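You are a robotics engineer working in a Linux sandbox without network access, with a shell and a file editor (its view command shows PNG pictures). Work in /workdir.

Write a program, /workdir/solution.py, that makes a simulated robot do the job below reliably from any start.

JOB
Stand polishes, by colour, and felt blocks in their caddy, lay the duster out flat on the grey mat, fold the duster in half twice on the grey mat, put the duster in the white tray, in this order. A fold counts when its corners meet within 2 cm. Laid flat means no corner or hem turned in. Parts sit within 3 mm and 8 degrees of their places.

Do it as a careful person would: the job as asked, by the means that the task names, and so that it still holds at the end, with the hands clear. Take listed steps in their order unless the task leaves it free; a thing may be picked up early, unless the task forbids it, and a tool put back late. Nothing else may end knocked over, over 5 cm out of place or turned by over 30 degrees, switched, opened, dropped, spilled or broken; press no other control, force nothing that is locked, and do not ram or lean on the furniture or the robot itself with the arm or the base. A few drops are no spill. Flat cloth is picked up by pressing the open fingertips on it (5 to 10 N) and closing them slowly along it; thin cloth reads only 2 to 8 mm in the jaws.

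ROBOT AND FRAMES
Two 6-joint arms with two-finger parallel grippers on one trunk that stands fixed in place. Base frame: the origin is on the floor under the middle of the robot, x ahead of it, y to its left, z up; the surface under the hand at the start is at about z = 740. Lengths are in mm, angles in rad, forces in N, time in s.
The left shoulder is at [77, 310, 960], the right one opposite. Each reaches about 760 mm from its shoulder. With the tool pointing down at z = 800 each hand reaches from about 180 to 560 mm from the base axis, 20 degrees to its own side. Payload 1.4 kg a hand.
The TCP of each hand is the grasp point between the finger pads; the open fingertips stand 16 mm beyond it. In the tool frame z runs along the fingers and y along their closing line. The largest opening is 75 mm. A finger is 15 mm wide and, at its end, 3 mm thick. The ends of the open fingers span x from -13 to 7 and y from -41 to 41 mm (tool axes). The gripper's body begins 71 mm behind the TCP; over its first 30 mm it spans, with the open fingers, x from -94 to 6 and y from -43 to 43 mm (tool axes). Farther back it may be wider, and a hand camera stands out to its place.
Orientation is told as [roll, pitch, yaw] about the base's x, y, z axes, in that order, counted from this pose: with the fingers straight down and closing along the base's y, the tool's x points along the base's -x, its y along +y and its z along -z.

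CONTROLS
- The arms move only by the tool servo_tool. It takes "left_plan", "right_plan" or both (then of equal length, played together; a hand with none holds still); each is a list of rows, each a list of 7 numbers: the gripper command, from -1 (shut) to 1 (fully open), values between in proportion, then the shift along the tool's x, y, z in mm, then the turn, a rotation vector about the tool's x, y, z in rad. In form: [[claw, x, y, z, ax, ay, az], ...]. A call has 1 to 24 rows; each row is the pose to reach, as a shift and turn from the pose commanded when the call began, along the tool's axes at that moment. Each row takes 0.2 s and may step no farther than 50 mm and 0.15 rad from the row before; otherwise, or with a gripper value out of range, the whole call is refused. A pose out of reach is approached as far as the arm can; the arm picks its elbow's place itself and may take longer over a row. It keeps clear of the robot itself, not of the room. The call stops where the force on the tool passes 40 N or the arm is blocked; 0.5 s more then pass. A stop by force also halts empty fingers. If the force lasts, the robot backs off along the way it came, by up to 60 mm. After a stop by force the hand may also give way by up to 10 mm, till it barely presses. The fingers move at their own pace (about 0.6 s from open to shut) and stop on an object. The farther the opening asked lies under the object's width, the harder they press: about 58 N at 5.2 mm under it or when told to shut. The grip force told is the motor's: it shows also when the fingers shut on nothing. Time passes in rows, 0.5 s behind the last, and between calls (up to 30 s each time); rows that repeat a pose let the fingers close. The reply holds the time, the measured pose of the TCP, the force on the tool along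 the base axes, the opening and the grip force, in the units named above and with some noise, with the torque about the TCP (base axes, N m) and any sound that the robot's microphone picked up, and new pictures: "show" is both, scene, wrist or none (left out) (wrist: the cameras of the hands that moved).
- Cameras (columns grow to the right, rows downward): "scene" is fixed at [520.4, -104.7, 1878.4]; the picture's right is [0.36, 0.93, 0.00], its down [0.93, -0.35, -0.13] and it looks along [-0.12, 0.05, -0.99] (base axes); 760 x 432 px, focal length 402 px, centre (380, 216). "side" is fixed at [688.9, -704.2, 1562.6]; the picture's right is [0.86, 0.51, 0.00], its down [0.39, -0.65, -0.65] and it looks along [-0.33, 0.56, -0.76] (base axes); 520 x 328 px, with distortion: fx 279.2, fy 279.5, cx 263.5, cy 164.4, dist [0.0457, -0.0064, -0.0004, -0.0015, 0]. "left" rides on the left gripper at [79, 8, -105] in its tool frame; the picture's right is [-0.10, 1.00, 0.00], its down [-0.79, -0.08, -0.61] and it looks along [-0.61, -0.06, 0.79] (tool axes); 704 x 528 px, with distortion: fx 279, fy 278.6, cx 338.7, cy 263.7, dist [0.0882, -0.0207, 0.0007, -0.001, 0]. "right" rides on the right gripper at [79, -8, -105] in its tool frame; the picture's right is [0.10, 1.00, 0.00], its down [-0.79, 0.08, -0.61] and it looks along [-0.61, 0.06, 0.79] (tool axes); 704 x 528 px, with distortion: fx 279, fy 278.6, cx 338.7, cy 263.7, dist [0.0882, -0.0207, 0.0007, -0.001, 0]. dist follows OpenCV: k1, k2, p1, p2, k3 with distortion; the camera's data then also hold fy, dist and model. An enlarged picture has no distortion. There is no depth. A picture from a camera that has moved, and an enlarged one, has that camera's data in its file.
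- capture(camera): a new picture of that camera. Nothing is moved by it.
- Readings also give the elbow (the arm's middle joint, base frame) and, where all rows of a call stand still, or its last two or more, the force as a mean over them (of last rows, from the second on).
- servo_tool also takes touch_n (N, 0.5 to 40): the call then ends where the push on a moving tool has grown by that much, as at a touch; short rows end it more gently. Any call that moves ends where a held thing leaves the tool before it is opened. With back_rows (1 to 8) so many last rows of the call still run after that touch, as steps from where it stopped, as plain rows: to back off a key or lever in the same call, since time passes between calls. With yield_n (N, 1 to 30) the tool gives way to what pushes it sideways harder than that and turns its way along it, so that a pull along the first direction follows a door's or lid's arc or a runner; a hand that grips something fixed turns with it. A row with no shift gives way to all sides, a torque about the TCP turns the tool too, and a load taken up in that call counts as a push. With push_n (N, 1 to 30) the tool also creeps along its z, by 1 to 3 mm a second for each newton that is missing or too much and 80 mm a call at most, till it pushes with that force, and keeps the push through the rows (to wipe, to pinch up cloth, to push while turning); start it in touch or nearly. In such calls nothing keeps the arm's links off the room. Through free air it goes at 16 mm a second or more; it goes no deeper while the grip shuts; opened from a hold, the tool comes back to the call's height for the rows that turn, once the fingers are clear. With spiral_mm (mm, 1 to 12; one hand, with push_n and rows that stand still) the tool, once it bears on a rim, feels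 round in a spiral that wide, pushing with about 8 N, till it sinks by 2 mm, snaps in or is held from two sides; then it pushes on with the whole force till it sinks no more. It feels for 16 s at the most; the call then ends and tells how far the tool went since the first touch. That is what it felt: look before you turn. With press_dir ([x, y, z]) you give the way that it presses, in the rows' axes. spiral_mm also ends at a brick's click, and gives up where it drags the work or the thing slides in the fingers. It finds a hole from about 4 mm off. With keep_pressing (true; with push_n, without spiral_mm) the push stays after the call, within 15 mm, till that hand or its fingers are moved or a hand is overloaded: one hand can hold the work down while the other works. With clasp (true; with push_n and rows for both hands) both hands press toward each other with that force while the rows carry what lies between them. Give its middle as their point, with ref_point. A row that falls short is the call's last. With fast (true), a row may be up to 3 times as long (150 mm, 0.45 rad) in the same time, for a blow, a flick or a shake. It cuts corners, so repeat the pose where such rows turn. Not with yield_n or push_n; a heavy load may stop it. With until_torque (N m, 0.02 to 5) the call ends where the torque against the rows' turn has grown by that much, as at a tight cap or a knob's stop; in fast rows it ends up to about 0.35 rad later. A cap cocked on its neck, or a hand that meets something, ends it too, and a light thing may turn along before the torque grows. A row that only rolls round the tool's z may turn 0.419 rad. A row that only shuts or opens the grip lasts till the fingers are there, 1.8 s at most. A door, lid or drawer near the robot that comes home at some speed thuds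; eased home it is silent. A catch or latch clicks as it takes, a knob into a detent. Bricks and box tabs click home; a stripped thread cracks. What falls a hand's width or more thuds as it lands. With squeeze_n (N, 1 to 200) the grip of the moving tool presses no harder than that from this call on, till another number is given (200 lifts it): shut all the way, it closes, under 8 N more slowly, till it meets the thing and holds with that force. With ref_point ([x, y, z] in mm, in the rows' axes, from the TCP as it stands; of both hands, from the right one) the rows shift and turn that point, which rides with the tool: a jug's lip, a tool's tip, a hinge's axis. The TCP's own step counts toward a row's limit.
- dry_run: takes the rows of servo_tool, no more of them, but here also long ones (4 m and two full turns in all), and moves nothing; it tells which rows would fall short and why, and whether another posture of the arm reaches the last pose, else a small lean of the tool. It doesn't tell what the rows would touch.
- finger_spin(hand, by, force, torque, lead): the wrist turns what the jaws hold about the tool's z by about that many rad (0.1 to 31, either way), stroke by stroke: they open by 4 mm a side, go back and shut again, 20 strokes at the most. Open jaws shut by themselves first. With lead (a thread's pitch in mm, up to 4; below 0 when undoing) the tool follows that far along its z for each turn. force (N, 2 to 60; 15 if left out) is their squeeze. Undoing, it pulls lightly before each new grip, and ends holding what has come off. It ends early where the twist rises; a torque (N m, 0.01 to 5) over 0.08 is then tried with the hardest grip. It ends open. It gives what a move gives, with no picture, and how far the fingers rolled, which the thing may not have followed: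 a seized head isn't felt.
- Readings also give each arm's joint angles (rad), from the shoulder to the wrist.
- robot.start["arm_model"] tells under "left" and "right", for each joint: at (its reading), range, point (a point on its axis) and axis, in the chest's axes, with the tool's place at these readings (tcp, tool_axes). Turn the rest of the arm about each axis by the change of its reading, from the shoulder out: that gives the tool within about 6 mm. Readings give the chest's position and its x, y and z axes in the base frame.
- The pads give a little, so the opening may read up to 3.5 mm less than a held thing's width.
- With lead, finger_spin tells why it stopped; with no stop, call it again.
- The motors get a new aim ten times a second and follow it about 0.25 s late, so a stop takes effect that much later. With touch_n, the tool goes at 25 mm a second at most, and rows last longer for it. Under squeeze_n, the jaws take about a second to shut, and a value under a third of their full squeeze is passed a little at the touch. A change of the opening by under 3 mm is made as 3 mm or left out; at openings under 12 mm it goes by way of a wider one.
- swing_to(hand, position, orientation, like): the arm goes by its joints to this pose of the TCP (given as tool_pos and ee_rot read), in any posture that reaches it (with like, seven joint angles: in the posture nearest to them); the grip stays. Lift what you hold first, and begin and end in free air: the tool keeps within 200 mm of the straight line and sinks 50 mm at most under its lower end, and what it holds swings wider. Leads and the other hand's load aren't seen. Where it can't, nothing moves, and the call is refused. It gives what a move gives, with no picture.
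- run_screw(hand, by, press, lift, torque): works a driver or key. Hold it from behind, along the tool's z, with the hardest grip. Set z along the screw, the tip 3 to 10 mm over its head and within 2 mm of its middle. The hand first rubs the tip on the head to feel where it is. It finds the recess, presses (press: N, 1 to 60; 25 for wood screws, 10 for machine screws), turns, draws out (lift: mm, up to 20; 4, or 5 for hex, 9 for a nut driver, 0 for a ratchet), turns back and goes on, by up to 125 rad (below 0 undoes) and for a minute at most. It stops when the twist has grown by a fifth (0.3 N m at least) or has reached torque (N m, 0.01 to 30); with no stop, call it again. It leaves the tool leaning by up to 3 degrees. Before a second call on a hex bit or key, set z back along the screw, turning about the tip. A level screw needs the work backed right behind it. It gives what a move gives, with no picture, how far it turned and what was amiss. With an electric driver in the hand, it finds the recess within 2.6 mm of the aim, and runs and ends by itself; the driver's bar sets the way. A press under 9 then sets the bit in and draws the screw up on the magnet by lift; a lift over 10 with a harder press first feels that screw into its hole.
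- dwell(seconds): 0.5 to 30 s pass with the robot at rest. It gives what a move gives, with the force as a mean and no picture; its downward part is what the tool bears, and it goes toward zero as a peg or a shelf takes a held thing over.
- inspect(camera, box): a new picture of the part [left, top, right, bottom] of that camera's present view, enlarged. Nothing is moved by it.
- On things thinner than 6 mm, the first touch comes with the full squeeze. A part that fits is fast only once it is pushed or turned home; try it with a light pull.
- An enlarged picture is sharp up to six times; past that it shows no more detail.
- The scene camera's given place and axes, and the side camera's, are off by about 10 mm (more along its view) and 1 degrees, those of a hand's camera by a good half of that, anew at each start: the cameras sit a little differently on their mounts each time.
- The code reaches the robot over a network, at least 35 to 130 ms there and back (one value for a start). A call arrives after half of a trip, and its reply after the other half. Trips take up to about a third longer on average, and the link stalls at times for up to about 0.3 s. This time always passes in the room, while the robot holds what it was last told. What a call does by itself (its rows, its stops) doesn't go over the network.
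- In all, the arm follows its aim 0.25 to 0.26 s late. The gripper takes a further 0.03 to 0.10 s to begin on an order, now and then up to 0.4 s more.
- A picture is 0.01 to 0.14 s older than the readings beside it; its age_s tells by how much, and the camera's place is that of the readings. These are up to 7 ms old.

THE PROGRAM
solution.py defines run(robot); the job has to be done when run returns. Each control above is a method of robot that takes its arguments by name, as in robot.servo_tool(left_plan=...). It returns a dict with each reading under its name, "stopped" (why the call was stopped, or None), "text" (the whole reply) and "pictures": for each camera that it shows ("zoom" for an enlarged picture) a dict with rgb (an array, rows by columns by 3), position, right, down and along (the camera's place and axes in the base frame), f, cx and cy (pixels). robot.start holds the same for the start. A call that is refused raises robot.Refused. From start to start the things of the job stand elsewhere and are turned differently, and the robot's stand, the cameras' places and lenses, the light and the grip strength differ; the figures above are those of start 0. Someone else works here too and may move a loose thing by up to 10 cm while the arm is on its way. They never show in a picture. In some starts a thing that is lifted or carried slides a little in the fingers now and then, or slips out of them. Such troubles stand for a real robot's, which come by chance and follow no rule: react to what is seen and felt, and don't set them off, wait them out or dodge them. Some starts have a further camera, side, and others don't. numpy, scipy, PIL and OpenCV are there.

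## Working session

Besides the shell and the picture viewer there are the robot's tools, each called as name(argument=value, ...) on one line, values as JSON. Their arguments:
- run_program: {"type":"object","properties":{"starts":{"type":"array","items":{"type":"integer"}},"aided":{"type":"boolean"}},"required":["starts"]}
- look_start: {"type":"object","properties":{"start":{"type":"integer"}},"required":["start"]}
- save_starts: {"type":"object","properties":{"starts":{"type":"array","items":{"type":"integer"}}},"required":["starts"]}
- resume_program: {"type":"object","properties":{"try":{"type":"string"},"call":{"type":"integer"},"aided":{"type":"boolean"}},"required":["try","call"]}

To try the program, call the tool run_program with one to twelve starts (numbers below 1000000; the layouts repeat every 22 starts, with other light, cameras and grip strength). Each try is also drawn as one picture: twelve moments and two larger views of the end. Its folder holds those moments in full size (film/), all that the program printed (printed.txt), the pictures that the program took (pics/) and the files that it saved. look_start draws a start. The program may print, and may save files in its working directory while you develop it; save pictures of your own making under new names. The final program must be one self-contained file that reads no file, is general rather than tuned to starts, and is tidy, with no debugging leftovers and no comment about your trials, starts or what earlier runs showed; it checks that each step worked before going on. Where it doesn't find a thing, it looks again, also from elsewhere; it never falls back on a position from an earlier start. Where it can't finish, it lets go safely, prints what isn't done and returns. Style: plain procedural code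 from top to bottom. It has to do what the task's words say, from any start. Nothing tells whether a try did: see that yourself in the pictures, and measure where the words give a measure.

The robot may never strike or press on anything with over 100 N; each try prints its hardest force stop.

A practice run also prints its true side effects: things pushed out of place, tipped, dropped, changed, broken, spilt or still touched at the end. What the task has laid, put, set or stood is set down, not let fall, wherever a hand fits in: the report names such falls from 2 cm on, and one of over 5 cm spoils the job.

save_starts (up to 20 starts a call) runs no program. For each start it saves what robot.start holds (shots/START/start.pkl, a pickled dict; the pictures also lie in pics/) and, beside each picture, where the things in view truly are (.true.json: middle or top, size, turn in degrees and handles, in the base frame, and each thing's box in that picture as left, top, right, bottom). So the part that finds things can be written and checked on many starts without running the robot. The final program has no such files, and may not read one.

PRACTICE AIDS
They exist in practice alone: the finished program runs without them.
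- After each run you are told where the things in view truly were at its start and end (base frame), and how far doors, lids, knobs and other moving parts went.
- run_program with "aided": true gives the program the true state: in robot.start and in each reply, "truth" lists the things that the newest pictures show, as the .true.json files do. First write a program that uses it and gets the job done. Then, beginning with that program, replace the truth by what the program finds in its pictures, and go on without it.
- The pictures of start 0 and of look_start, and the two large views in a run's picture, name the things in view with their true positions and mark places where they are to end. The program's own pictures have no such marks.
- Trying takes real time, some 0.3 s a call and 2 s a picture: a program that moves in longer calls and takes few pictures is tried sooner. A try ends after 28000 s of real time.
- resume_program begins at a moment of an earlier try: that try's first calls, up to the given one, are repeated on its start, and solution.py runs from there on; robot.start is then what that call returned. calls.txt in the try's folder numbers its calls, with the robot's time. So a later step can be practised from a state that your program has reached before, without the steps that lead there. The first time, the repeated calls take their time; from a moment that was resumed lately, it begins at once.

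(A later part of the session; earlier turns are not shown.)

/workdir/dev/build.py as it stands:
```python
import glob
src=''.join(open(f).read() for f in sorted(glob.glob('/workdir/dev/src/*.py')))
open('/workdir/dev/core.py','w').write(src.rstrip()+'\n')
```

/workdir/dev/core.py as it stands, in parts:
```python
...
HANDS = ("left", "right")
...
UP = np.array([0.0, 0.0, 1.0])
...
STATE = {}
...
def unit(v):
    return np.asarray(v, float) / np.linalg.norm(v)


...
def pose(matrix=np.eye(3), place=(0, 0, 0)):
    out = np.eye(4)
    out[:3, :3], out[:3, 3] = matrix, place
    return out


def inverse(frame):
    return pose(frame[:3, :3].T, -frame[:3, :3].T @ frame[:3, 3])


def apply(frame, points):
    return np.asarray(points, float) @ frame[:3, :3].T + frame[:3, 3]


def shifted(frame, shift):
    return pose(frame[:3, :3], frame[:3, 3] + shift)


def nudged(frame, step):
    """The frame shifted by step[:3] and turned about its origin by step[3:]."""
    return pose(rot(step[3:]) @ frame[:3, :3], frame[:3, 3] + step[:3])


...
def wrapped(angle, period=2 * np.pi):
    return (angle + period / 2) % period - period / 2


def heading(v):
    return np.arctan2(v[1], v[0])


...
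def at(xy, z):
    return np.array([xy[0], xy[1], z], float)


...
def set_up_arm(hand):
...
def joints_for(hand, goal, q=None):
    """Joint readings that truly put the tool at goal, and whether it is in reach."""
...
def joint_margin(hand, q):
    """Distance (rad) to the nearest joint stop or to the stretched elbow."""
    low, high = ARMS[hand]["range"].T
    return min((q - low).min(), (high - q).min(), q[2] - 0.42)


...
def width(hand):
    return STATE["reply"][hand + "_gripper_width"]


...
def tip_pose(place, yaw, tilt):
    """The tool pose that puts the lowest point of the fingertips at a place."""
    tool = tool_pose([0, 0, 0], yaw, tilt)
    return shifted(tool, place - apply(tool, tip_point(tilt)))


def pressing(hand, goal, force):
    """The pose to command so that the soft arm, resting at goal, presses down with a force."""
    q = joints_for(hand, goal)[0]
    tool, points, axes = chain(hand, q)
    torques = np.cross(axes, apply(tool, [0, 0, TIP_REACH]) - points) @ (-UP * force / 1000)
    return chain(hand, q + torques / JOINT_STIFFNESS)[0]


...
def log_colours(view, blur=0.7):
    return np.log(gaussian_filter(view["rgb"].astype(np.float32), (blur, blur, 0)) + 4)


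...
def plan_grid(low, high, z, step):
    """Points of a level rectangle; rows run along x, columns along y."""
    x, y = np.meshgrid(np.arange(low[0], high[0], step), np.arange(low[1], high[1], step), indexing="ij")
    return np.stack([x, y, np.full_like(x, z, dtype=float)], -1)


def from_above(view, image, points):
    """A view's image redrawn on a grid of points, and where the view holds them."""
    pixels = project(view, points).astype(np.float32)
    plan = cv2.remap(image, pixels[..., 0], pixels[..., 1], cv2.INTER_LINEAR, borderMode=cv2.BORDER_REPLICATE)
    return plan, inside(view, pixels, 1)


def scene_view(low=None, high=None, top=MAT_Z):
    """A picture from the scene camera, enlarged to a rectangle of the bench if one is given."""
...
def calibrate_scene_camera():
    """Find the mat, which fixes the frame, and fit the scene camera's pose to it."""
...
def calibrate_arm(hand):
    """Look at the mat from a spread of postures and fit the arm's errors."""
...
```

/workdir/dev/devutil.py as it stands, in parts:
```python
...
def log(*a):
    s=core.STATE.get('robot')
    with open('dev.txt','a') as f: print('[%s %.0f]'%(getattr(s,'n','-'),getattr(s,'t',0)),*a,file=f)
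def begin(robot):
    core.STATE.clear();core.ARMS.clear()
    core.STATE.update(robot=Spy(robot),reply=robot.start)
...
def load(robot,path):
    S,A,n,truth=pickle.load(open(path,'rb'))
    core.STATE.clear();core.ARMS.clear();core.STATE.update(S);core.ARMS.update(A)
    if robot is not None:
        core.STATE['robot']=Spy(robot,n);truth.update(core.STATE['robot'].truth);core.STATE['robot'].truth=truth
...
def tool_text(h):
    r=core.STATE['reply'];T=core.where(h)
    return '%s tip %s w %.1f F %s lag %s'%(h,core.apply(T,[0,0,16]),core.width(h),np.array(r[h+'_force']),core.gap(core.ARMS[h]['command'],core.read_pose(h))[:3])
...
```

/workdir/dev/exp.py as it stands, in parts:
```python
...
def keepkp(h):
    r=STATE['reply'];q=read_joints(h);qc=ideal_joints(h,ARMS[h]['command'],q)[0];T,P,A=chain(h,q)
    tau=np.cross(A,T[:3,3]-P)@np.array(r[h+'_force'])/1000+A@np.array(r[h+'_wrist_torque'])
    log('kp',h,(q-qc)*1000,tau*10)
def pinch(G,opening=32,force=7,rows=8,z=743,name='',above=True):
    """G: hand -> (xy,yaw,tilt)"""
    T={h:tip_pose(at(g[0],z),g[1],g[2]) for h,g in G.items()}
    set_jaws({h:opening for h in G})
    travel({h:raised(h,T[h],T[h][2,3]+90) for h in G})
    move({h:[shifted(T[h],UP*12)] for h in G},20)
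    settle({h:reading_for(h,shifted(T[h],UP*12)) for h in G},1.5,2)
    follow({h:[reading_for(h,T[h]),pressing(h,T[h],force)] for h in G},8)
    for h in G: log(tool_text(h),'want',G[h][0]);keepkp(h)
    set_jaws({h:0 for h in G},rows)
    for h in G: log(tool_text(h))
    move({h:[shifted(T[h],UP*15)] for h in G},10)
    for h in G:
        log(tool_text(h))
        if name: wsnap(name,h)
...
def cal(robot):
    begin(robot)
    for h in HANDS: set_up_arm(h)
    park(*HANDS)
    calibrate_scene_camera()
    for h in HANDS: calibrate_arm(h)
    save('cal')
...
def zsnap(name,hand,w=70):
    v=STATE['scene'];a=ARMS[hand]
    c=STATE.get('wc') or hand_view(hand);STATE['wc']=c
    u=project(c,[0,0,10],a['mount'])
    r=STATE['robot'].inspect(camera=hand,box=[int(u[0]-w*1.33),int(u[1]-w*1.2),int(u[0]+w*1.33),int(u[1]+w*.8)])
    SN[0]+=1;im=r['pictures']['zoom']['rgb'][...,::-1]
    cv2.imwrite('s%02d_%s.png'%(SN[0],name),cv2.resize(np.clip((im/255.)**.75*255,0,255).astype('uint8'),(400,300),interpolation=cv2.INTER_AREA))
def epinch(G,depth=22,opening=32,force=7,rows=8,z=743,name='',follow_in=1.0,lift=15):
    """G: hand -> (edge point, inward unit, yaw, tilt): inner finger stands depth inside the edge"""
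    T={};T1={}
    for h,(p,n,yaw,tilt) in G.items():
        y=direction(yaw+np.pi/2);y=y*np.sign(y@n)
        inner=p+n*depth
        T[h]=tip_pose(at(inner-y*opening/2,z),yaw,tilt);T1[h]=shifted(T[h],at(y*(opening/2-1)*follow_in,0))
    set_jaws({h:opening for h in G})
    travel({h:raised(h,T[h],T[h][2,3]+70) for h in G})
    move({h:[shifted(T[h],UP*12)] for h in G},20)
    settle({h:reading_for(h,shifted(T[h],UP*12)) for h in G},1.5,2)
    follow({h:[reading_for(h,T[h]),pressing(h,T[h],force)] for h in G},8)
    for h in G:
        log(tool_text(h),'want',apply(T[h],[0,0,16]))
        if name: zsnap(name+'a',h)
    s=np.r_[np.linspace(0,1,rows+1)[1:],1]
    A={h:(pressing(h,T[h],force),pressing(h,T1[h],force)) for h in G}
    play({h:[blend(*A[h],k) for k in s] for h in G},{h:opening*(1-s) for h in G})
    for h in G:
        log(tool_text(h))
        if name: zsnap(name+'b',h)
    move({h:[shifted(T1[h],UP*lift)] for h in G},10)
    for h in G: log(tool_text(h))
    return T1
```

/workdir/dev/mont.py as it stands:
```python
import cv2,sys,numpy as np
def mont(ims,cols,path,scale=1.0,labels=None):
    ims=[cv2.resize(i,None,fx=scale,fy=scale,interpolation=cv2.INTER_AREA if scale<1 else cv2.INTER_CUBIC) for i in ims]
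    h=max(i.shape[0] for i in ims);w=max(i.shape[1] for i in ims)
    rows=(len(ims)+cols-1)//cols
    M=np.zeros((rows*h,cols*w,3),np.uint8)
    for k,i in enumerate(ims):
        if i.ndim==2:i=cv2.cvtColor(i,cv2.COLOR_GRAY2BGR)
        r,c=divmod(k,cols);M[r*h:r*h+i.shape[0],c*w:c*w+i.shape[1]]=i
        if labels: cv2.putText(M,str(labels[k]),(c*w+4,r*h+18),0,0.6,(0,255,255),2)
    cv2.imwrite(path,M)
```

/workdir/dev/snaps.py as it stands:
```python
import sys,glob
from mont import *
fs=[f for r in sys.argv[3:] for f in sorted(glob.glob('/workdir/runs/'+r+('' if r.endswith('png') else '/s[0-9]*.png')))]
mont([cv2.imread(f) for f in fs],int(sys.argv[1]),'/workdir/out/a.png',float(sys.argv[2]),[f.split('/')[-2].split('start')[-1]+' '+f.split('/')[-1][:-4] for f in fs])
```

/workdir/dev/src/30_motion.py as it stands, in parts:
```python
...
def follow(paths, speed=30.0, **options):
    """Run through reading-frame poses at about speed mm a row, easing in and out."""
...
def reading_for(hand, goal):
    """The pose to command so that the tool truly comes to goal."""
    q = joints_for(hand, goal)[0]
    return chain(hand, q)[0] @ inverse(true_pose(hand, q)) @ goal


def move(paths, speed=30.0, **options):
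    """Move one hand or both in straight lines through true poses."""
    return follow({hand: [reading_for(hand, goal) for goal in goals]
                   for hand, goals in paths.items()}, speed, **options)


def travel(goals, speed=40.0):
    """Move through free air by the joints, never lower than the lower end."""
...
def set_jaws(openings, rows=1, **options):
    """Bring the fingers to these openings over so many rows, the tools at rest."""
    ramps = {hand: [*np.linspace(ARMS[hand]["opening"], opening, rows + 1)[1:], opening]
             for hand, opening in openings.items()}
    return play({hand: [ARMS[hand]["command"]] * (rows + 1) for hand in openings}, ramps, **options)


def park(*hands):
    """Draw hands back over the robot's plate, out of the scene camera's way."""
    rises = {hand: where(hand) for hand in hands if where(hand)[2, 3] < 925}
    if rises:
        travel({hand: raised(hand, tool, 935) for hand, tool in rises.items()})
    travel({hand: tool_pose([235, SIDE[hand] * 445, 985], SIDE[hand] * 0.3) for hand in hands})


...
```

View /workdir/out/a.png

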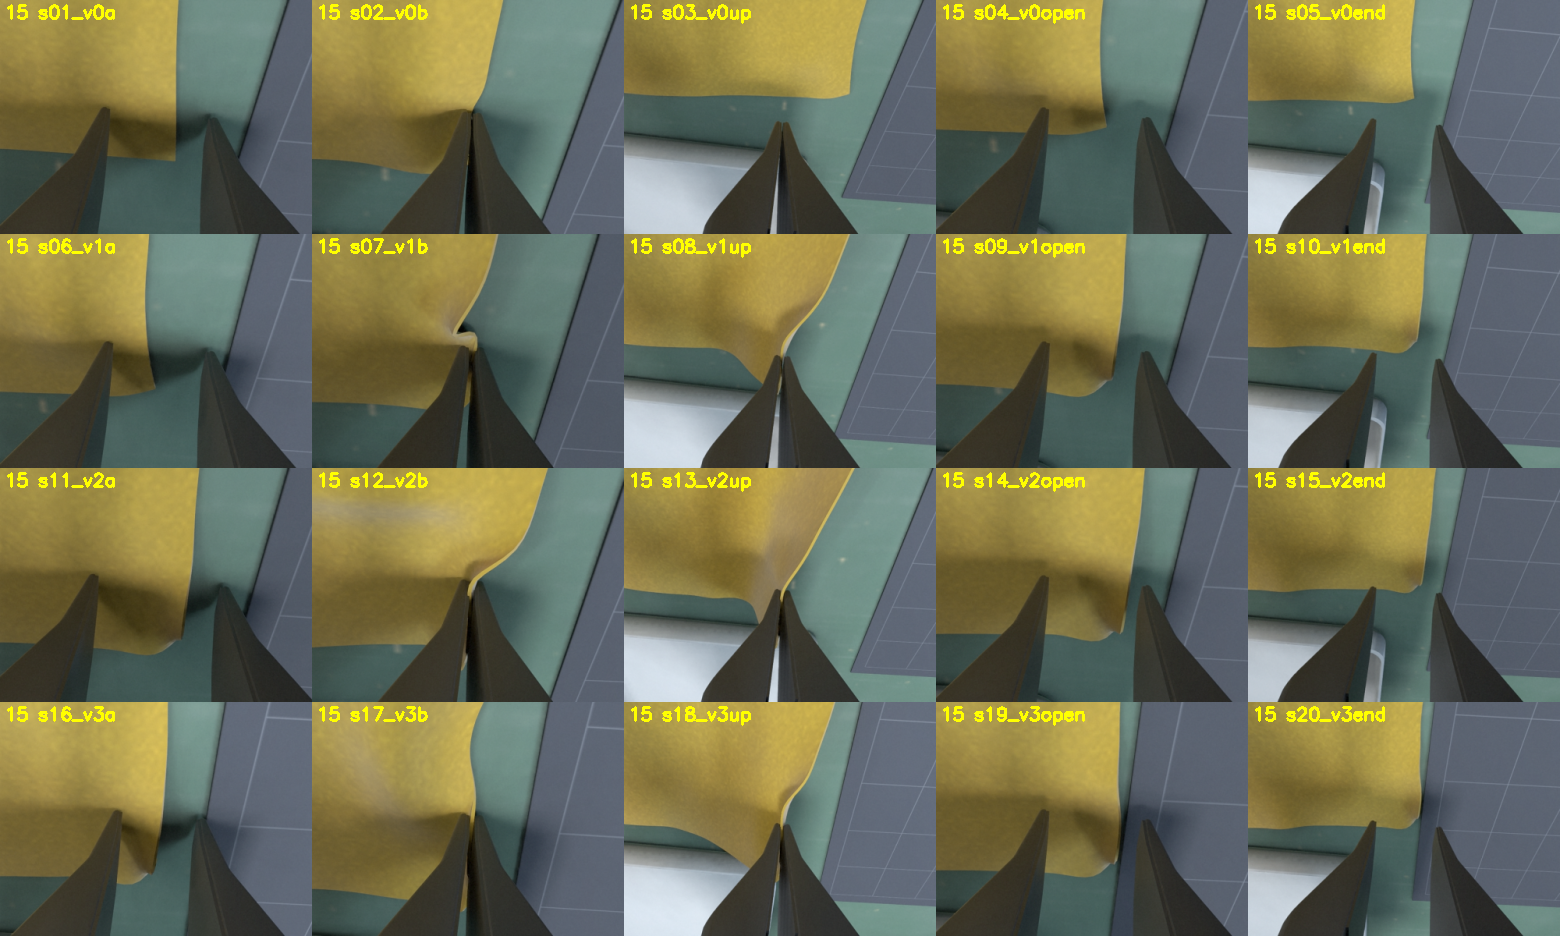

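```bash
cd /workdir/dev; cat > src/70_duster_vision.py <<'E'
# ---------------------------------------------------------------- seeing the duster

CLOTH_Z = 743.0


def yellowness(logs):
    """High on the duster; low on bench, mat, tray and robot."""
    return np.minimum(logs[..., 1] - logs[..., 2], 4 * (logs[..., 0] - logs[..., 1]) + 1.2)


def cloth_outline(view, low, high, step=1.0, z=CLOTH_Z):
    """The outline of the largest yellow patch in a rectangle, or None."""
    points = plan_grid(low, high, z, step)
    plan, seen = from_above(view, yellowness(log_colours(view)), points)
    clear = plan[seen & (plan > 0.7)]
    if len(clear) * step ** 2 < 4000:
        return None
    mask = (seen & (plan > max(0.55, 0.5 * np.median(clear)))).astype(np.uint8)
    mask = cv2.morphologyEx(mask, cv2.MORPH_OPEN, np.ones((3, 3), np.uint8))
    contour = max(cv2.findContours(mask, cv2.RETR_EXTERNAL, cv2.CHAIN_APPROX_NONE)[0], key=cv2.contourArea)[:, 0]
    outline = points[contour[:, 1], contour[:, 0], :2]
    return outline if area_of(outline) > 0 else outline[::-1]


def area_of(outline):
    x, y = np.asarray(outline).T
    return (x @ np.roll(y, -1) - y @ np.roll(x, -1)) / 2


def corner_indices(outline):
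    """Where along an outline the corners of the largest quadrilateral inside it lie."""
    hull = np.sort(cv2.convexHull(outline.astype(np.float32), returnPoints=False).ravel())
    points = outline[hull]
    best = (0, None)
    for i, j in itertools.combinations(range(len(hull)), 2):
        chord, offsets = points[j] - points[i], points - points[i]
        heights = chord[0] * offsets[:, 1] - chord[1] * offsets[:, 0]
        if np.ptp(heights) > best[0]:
            best = (np.ptp(heights), [i, j, heights.argmin(), heights.argmax()])
    return np.sort(hull[best[1]])


def describe_cloth(outline):
    """Corners and sides of an outline, counter-clockwise from the near right corner."""
    marks = corner_indices(outline)
    marks = np.roll(marks, -outline[marks].sum(1).argmin())
    sides = [np.roll(outline, -a, axis=0)[:(b - a) % len(outline) + 1] for a, b in zip(marks, np.roll(marks, -1))]
    return {"outline": outline, "corners": outline[marks], "sides": sides, "area": area_of(outline),
            "middle": outline[marks].mean(0)}


def see_duster():
    """Find the duster on the bench with the scene camera and describe it from close up."""
    middle = STATE["mat"][:2, 3]
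    outline = cloth_outline(scene_view(), middle + [-270, -760], middle + [380, 400], 3.0)
    if outline is None:
        return None
    low, high = outline.min(0) - 20, outline.max(0) + 20
    view = scene_view(low, high)
    outline = cloth_outline(view, low, high)
    return None if outline is None else dict(describe_cloth(outline), view=view)


def edge_at(side, distance):
    """The point of a side at a distance from its start (its end, if below zero), and the inward normal there."""
    along = (side - side[0]) @ unit(side[-1] - side[0])
    distance %= along[-1]
    point = side[np.argsort(np.abs(along - distance))[:9]].mean(0)
    return point, unit(side[-1] - side[0])[::-1] * [-1, 1]


E
python3 build.py
python3 - <<'E'
s=open('exp.py').read()
s=s.replace("def epinch(G,depth=22,opening=32,force=7,rows=8,z=743,name='',follow_in=1.0,lift=15):","def epinch(G,depth=22,opening=32,force=7,rows=8,z=743,name='',follow_in=1.0,lift=15,roll=0,verbose=True):")
s=s.replace("T[h]=tip_pose(at(inner-y*opening/2,z),yaw,tilt);","T[h]=tip_pose(at(inner-y*opening/2,z),yaw,tilt);c=pose(place=at(inner-y*opening/2,z));T[h]=nudged(c,np.r_[0,0,0,np.cross(at(y,0),-UP)*roll])@inverse(c)@T[h];")
s=s.replace("""        log(tool_text(h),'want',apply(T[h],[0,0,16]))
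        if name: zsnap(name+'a',h)""","""        if verbose: log(tool_text(h),'want',apply(T[h],[0,0,16]))""")
s=s.replace("""        log(tool_text(h))
        if name: zsnap(name+'b',h)""","""        if verbose: log(tool_text(h))
        if name: zsnap(name+'b',h)""")
s=s.replace("""    for h in G: log(tool_text(h))
    return T1""","""    for h in G:
        if verbose: log(tool_text(h))
    return T1""")
open('exp.py','w').write(s)
E
cat > ../solution.py <<'E'
import sys; sys.path.insert(0,'/workdir/dev')
from exp import *
def run(robot):
    begin(robot)
    for h in HANDS: set_up_arm(h)
    park(*HANDS)
    calibrate_scene_camera()
    h='right';calibrate_arm(h)
    V=[dict(depth=14,opening=28,follow_in=0),dict(depth=22,opening=32,follow_in=0),dict(depth=32,opening=44,follow_in=0),
       dict(depth=14,opening=28,follow_in=0,roll=.06),dict(depth=22,opening=32,follow_in=0,roll=.06),dict(depth=32,opening=44,follow_in=0,roll=.06),
       dict(depth=26,opening=22,follow_in=0),dict(depth=34,opening=30,follow_in=0),dict(depth=22,opening=32,follow_in=0,roll=-.06)]
    spots=[(2,50),(2,125),(2,200),(0,70),(0,150),(0,230),(1,70),(1,150),(1,230)]
    k=int(abs(robot.start['left_tool_pos'][0])*10)%9
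    for i,v in enumerate(V):
        d=see_duster();sd,dist=spots[(i+k)%9]
        p,n=edge_at(d['sides'][sd],dist)
        best=[]
        for yaw in (heading(n)+np.pi/2,heading(n)-np.pi/2):
            for tilt in (0,.2,.4,.6):
                q,ok=joints_for(h,tip_pose(at(p,770),yaw,tilt))
                if ok and joint_margin(h,q)>.1: best.append((tilt+abs(q[5])*.05,yaw,tilt))
        if not best: log('no reach',sd,dist);continue
        _,yaw,tilt=min(best)
        T=epinch({h:(p,n,yaw,tilt)},verbose=False,lift=35,**v)[h]
        zsnap('v%d'%i,h,60);log(i,v,sd,dist,'tilt',tilt,'w',width(h),'top',STATE['robot'].truth['duster']['top_z'])
        move({h:[shifted(T,at(-n*5,8))]},15)
        set_jaws({h:30},2)
        move({h:[shifted(T,at(-n*5,50))]},25)
        park(h)
E
```

```text
(no output)
```

run_program(starts=[15,9,14], aided=true)

```text
start 15: the program ran to its end; ended at 260 s after 174 calls; force stops 0; side effects: none; picture: runs/009_start15/film.png
truly, at the start (base frame, mm): polish caddy middle [541.0, 361.0, 757.0], turned 87.0 degrees; coarse polish middle [432.0, 414.0, 786.0], turned -63.0 degrees; medium polish middle [353.0, 265.0, 786.0], turned 44.0 degrees; fine polish middle [367.0, 396.0, 786.0], turned 45.0 degrees; felt block middle [357.0, 524.0, 772.0], turned 155.0 degrees; felt block middle [280.0, 295.0, 772.0], turned 79.0 degrees; duster middle [352.0, -344.0, 741.0], its own corners [[195.0, -187.0, 740.0], [196.0, -489.0, 740.0], [500.0, -494.0, 741.0], [499.0, -192.0, 742.0]], 100% lying open; grey mat top [425.0, 20.0, 742.0], turned -90.0 degrees; white tray top [654.0, -319.0, 744.0], turned -93.0 degrees
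truly, at the end (base frame, mm): polish caddy middle [541.0, 361.0, 757.0], turned 87.0 degrees; coarse polish middle [432.0, 414.0, 786.0], turned -63.0 degrees; medium polish middle [353.0, 265.0, 786.0], turned 44.0 degrees; fine polish middle [367.0, 396.0, 786.0], turned 45.0 degrees; felt block middle [357.0, 524.0, 772.0], turned 155.0 degrees; felt block middle [280.0, 295.0, 772.0], turned 79.0 degrees; duster middle [382.0, -356.0, 742.0], its own corners [[253.0, -188.0, 741.0], [220.0, -489.0, 741.0], [516.0, -512.0, 744.0], [526.0, -211.0, 742.0]], 97% lying open; grey mat top [425.0, 20.0, 742.0], turned -90.0 degrees; white tray top [654.0, -319.0, 744.0], turned -93.0 degrees

start 9: the program ran to its end; ended at 281 s after 172 calls; force stops 0; side effects: none; picture: runs/009_start9/film.png
truly, at the start (base frame, mm): polish caddy middle [543.0, 451.0, 757.0], turned -108.0 degrees; coarse polish middle [373.0, 373.0, 786.0], turned -140.0 degrees; medium polish middle [405.0, 307.0, 786.0], turned -84.0 degrees; fine polish middle [308.0, 565.0, 786.0], turned -32.0 degrees; felt block middle [340.0, 494.0, 772.0], turned 58.0 degrees; felt block middle [278.0, 361.0, 772.0], turned 131.0 degrees; duster middle [349.0, -351.0, 741.0], its own corners [[188.0, -199.0, 735.0], [197.0, -501.0, 741.0], [501.0, -496.0, 741.0], [491.0, -195.0, 742.0]], 100% lying open; grey mat top [425.0, 70.0, 742.0], turned -90.0 degrees; white tray top [657.0, -248.0, 744.0], turned -89.0 degrees
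truly, at the end (base frame, mm): polish caddy middle [543.0, 451.0, 757.0], turned -108.0 degrees; coarse polish middle [373.0, 373.0, 786.0], turned -140.0 degrees; medium polish middle [405.0, 307.0, 786.0], turned -84.0 degrees; fine polish middle [308.0, 565.0, 786.0], turned -32.0 degrees; felt block middle [340.0, 494.0, 772.0], turned 58.0 degrees; felt block middle [278.0, 361.0, 772.0], turned 131.0 degrees; duster middle [393.0, -346.0, 741.0], its own corners [[235.0, -192.0, 741.0], [243.0, -495.0, 741.0], [542.0, -488.0, 741.0], [533.0, -192.0, 742.0]], 100% lying open; grey mat top [425.0, 70.0, 742.0], turned -90.0 degrees; white tray top [662.0, -248.0, 744.0], turned -89.0 degrees

start 14: the program ran to its end; ended at 266 s after 171 calls; force stops 0; side effects: none; picture: runs/009_start14/film.png
truly, at the start (base frame, mm): polish caddy middle [530.0, 410.0, 757.0], turned -67.0 degrees; coarse polish middle [292.0, 392.0, 786.0], turned 133.0 degrees; medium polish middle [372.0, 267.0, 786.0], turned -91.0 degrees; fine polish middle [409.0, 440.0, 786.0], turned 66.0 degrees; felt block middle [311.0, 461.0, 772.0], turned -90.0 degrees; felt block middle [391.0, 322.0, 772.0], turned 77.0 degrees; duster middle [358.0, -376.0, 741.0], its own corners [[195.0, -225.0, 741.0], [207.0, -527.0, 741.0], [511.0, -521.0, 741.0], [499.0, -219.0, 742.0]], 100% lying open; grey mat top [425.0, 20.0, 742.0], turned -90.0 degrees; white tray top [633.0, -304.0, 744.0], turned -93.0 degrees
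truly, at the end (base frame, mm): polish caddy middle [530.0, 410.0, 757.0], turned -67.0 degrees; coarse polish middle [292.0, 392.0, 786.0], turned 133.0 degrees; medium polish middle [372.0, 267.0, 786.0], turned -91.0 degrees; fine polish middle [409.0, 440.0, 786.0], turned 66.0 degrees; felt block middle [311.0, 461.0, 772.0], turned -90.0 degrees; felt block middle [391.0, 322.0, 772.0], turned 77.0 degrees; duster middle [373.0, -378.0, 741.0], its own corners [[220.0, -221.0, 741.0], [224.0, -524.0, 741.0], [523.0, -522.0, 741.0], [488.0, -231.0, 742.0]], 97% lying open; grey mat top [425.0, 20.0, 742.0], turned -90.0 degrees; white tray top [605.0, -288.0, 745.0], turned -83.0 degrees
```

```bash
cd /workdir; cut -c1-170 runs/009*/dev.txt | grep -v "left the tool"; cd dev; python3 snaps.py 9 .44 009_start15 009_start9 009_start14
```

```text
[44 67] 0 {'depth': 14, 'opening': 28, 'follow_in': 0} 0 230 tilt 0 w 0.0 top 743.0
[59 94] 1 {'depth': 22, 'opening': 32, 'follow_in': 0} 1 70 tilt 0 w 1.8 top 777.0
[74 118] 2 {'depth': 32, 'opening': 44, 'follow_in': 0} 1 150 tilt 0 w 2.6 top 757.0
[90 142] 3 {'depth': 14, 'opening': 28, 'follow_in': 0, 'roll': 0.06} 1 230 tilt 0 w 2.6 top 756.0
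[105 165] 4 {'depth': 22, 'opening': 32, 'follow_in': 0, 'roll': 0.06} 2 50 tilt 0 w 0.0 top 755.0
[120 187] 5 {'depth': 32, 'opening': 44, 'follow_in': 0, 'roll': 0.06} 2 125 tilt 0 w 0.0 top 758.0
[134 213] 6 {'depth': 26, 'opening': 22, 'follow_in': 0} 2 200 tilt 0 w 0.0 top 758.0
[150 236] 7 {'depth': 34, 'opening': 30, 'follow_in': 0} 0 70 tilt 0 w 0.0 top 758.0
[166 258] 8 {'depth': 22, 'opening': 32, 'follow_in': 0, 'roll': -0.06} 0 150 tilt 0 w 0.0 top 754.0
[43 66] 0 {'depth': 14, 'opening': 28, 'follow_in': 0} 0 70 tilt 0 w 0.0 top 743.0
[60 88] 1 {'depth': 22, 'opening': 32, 'follow_in': 0} 0 150 tilt 0 w 0.0 top 743.0
[75 109] 2 {'depth': 32, 'opening': 44, 'follow_in': 0} 0 230 tilt 0 w 2.2 top 785.0
[90 130] 3 {'depth': 14, 'opening': 28, 'follow_in': 0, 'roll': 0.06} 1 70 tilt 0 w 0.0 top 750.0
[106 154] 4 {'depth': 22, 'opening': 32, 'follow_in': 0, 'roll': 0.06} 1 150 tilt 0 w 0.0 top 749.0
[121 181] 5 {'depth': 32, 'opening': 44, 'follow_in': 0, 'roll': 0.06} 1 230 tilt 0 w 0.0 top 749.0
[138 209] 6 {'depth': 26, 'opening': 22, 'follow_in': 0} 2 50 tilt 0 w 0.0 top 749.0
[155 232] 7 {'depth': 34, 'opening': 30, 'follow_in': 0} 2 125 tilt 0 w 0.0 top 749.0
[169 252] 8 {'depth': 22, 'opening': 32, 'follow_in': 0, 'roll': -0.06} 2 200 tilt 0 w 1.9 top 780.0
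[42 65] 0 {'depth': 14, 'opening': 28, 'follow_in': 0} 0 230 tilt 0 w 0.0 top 743.0
[57 87] 1 {'depth': 22, 'opening': 32, 'follow_in': 0} 1 70 tilt 0 w 1.3 top 778.0
[72 116] 2 {'depth': 32, 'opening': 44, 'follow_in': 0} 1 150 tilt 0 w 2.1 top 784.0
[87 145] 3 {'depth': 14, 'opening': 28, 'follow_in': 0, 'roll': 0.06} 1 230 tilt 0 w 0.0 top 755.0
[102 170] 4 {'depth': 22, 'opening': 32, 'follow_in': 0, 'roll': 0.06} 2 50 tilt 0 w 0.0 top 747.0
[118 194] 5 {'depth': 32, 'opening': 44, 'follow_in': 0, 'roll': 0.06} 2 125 tilt 0 w 0.0 top 747.0
[134 223] 6 {'depth': 26, 'opening': 22, 'follow_in': 0} 2 200 tilt 0 w 0.0 top 747.0
[148 243] 7 {'depth': 34, 'opening': 30, 'follow_in': 0} 0 70 tilt 0 w 0.0 top 747.0
[167 273] 8 {'depth': 22, 'opening': 32, 'follow_in': 0, 'roll': -0.06} 0 150 tilt 0 w 0.0 top 747.0
```

View /workdir/out/a.png

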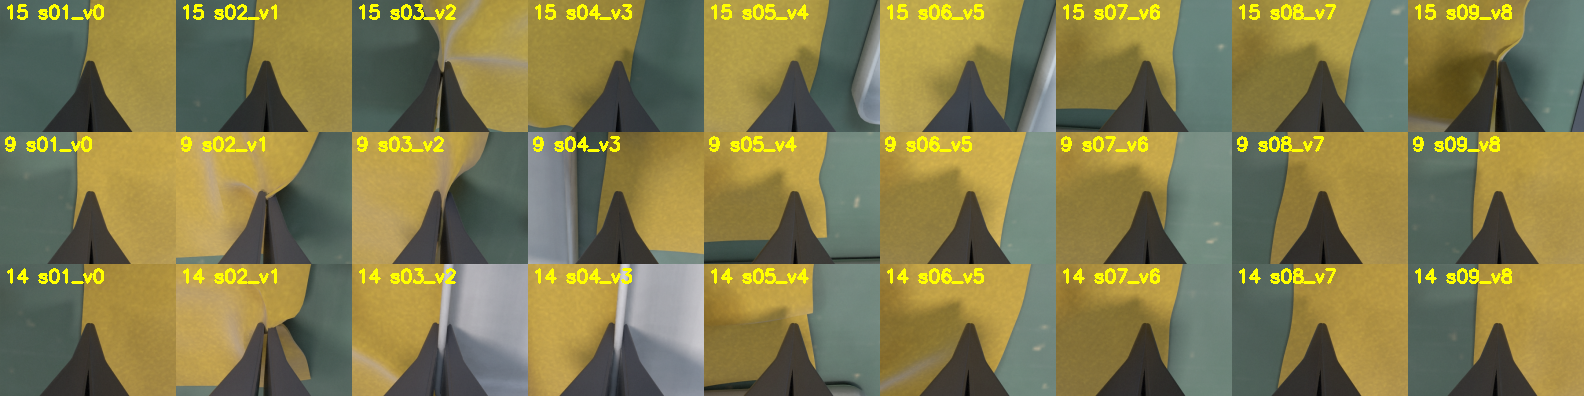

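```bash
cd /workdir/dev; cat > ../solution.py <<'E'
import sys; sys.path.insert(0,'/workdir/dev')
from exp import *
def run(robot):
    load(robot,'/workdir/runs/007_start15/cal.pkl')
    h='right'
    V=[(34,30,0,7,2,50),(34,30,.3,7,2,150),(22,32,0,7,0,100),(22,32,.3,7,0,220)]
    for i,(depth,opening,tilt,force,sd,dist) in enumerate(V):
        d=see_duster();p,n=edge_at(d['sides'][sd],dist)
        yaw=wrapped(heading(n)+np.pi/2,np.pi)
        T=tip_pose(at(p+n*(depth-opening/2),742),yaw,tilt)
        set_jaws({h:opening});travel({h:shifted(T,UP*70)});move({h:[shifted(T,UP*12)]},20)
        follow({h:[reading_for(h,T),pressing(h,T,force)]},8)
        log(i,tool_text(h),STATE['reply'][h+'_wrist_torque']);zsnap('v%d'%i,h,45)
        for o in (opening-7,opening-14,opening-21,0):
            set_jaws({h:o},2);log(i,tool_text(h),STATE['reply'][h+'_wrist_torque']);zsnap('v%d'%i,h,45)
        move({h:[shifted(T,UP*30)]},10);zsnap('v%d'%i,h,45)
        move({h:[shifted(T,at(-n*5,8))]},15)
        set_jaws({h:30},2)
        move({h:[shifted(T,at(-n*5,50))]},25)
        park(h)
E
cat > last.sh <<'E'
cd /workdir; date; d=$(ls -t runs | head -1); echo $d; grep -v "left the tool" runs/$d/dev.txt | cut -c1-${3:-200}; cat runs/$d/printed.txt | tail -5; cd dev; python3 snaps.py $1 $2 $d
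E
```

```text
(no output)
```

resume_program(try="007_start15", call=60, aided=true)

```text
start 15: the program ran to its end; ended at 193 s after 94 calls; force stops 0; side effects: none; picture: runs/010_start15/film.png
truly, at the start (base frame, mm): polish caddy middle [541.0, 361.0, 757.0], turned 87.0 degrees; coarse polish middle [432.0, 414.0, 786.0], turned -63.0 degrees; medium polish middle [353.0, 265.0, 786.0], turned 44.0 degrees; fine polish middle [367.0, 396.0, 786.0], turned 45.0 degrees; felt block middle [357.0, 524.0, 772.0], turned 155.0 degrees; felt block middle [280.0, 295.0, 772.0], turned 79.0 degrees; duster middle [352.0, -344.0, 741.0], its own corners [[195.0, -187.0, 740.0], [196.0, -489.0, 740.0], [500.0, -494.0, 741.0], [499.0, -192.0, 742.0]], 100% lying open; grey mat top [425.0, 20.0, 742.0], turned -90.0 degrees; white tray top [654.0, -319.0, 744.0], turned -93.0 degrees
truly, at the end (base frame, mm): polish caddy middle [541.0, 361.0, 757.0], turned 87.0 degrees; coarse polish middle [432.0, 414.0, 786.0], turned -63.0 degrees; medium polish middle [353.0, 265.0, 786.0], turned 44.0 degrees; fine polish middle [367.0, 396.0, 786.0], turned 45.0 degrees; felt block middle [357.0, 524.0, 772.0], turned 155.0 degrees; felt block middle [280.0, 295.0, 772.0], turned 79.0 degrees; duster middle [353.0, -334.0, 741.0], its own corners [[201.0, -179.0, 741.0], [200.0, -482.0, 741.0], [501.0, -480.0, 741.0], [488.0, -178.0, 742.0]], 100% lying open; grey mat top [425.0, 20.0, 742.0], turned -90.0 degrees; white tray top [654.0, -319.0, 744.0], turned -93.0 degrees
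```

```bash
bash /workdir/dev/last.sh 6 .66
```

```text
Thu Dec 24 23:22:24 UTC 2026
010_start15
[66 98] 0 right tip [ 443.1 -218.3  743. ] w 30.2 F [ 1.7 -0.6  8.6] lag [ 5.8  1.6 18. ] [0.09, 0.03, 0.02]
[69 99] 0 right tip [ 442.7 -217.8  743. ] w 22.7 F [0.8 0.  8.4] lag [ 5.5  2.  17.9] [0.0, 0.09, -0.03]
[71 101] 0 right tip [ 443.1 -217.2  743.2] w 15.4 F [0.3 0.5 7.2] lag [ 5.9  2.6 18.1] [0.05, 0.05, -0.03]
[73 102] 0 right tip [ 442.9 -217.   742.9] w 8.4 F [-1.3 -0.2  8.2] lag [ 5.7  2.8 17.9] [0.02, 0.02, -0.01]
[75 104] 0 right tip [ 443.  -216.4  743. ] w 0.0 F [-0.2  0.   7.3] lag [ 5.8  3.3 18. ] [0.01, 0.04, 0.01]
[89 121] 1 right tip [ 344.2 -214.4  745. ] w 30.0 F [-0.1 -0.1  8. ] lag [16.   4.2 11.3] [0.0, 0.02, -0.01]
[91 123] 1 right tip [ 344.3 -213.9  745.1] w 22.4 F [-0.6  0.   7.3] lag [16.1  4.7 11.4] [0.03, -0.01, -0.02]
[93 125] 1 right tip [ 345.  -213.4  745.2] w 15.1 F [-1.4 -0.4  9.3] lag [16.7  5.1 11.5] [0.02, 0.01, 0.0]
[96 128] 1 right tip [ 348.  -213.5  745.5] w 8.9 F [-0.9  0.2  9.6] lag [19.6  4.9 11.7] [0.02, 0.0, 0.0]
[98 130] 1 right tip [ 348.1 -213.   745.1] w 1.9 F [-1.1 -0.6 11.8] lag [19.8  5.3 11.4] [-0.05, -0.08, 0.0]
[112 146] 2 right tip [ 291.5 -469.9  743.4] w 32.7 F [-0.1 -1.3  9.8] lag [-0.9 -7.  10.9] [0.15, 0.05, -0.01]
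[114 147] 2 right tip [ 290.9 -468.4  743.2] w 24.6 F [0.1 1.1 8.6] lag [-1.5 -5.6 10.8] [0.05, -0.01, -0.02]
[116 148] 2 right tip [ 290.7 -467.2  743.1] w 17.8 F [0.4 0.3 8.8] lag [-1.6 -4.5 10.7] [0.1, 0.01, -0.04]
[118 155] 2 right tip [ 290.2 -467.6  743.4] w 11.3 F [1.  0.8 7.5] lag [-2.2 -4.9 10.9] [-0.02, -0.06, -0.07]
[120 156] 2 right tip [ 290.2 -468.   743.4] w 0.0 F [-0.6 -0.1  8.7] lag [-2.1 -5.2 10.9] [0.05, -0.03, 0.01]
[134 173] 3 right tip [ 420.  -473.1  744.7] w 32.9 F [-0.5 -0.9 11.3] lag [ 16.  -12.4  19.1] [0.18, 0.06, 0.0]
[136 174] 3 right tip [ 419.8 -471.9  744.7] w 24.8 F [-0.8 -0.1 10.3] lag [ 15.8 -11.3  19. ] [0.1, 0.02, 0.02]
[138 175] 3 right tip [ 420.  -470.7  744.6] w 18.1 F [-0.1  0.5  9.5] lag [ 16.  -10.1  19. ] [0.11, 0.04, 0.04]
[142 179] 3 right tip [ 420.3 -470.2  744.8] w 11.1 F [0.8 1.  8.7] lag [16.2 -9.6 19.2] [0.04, 0.07, 0.02]
[144 181] 3 right tip [ 420.2 -469.5  744.9] w 0.0 F [-0.6  0.7  9.6] lag [16.1 -9.1 19.3] [-0.01, 0.03, 0.02]
```

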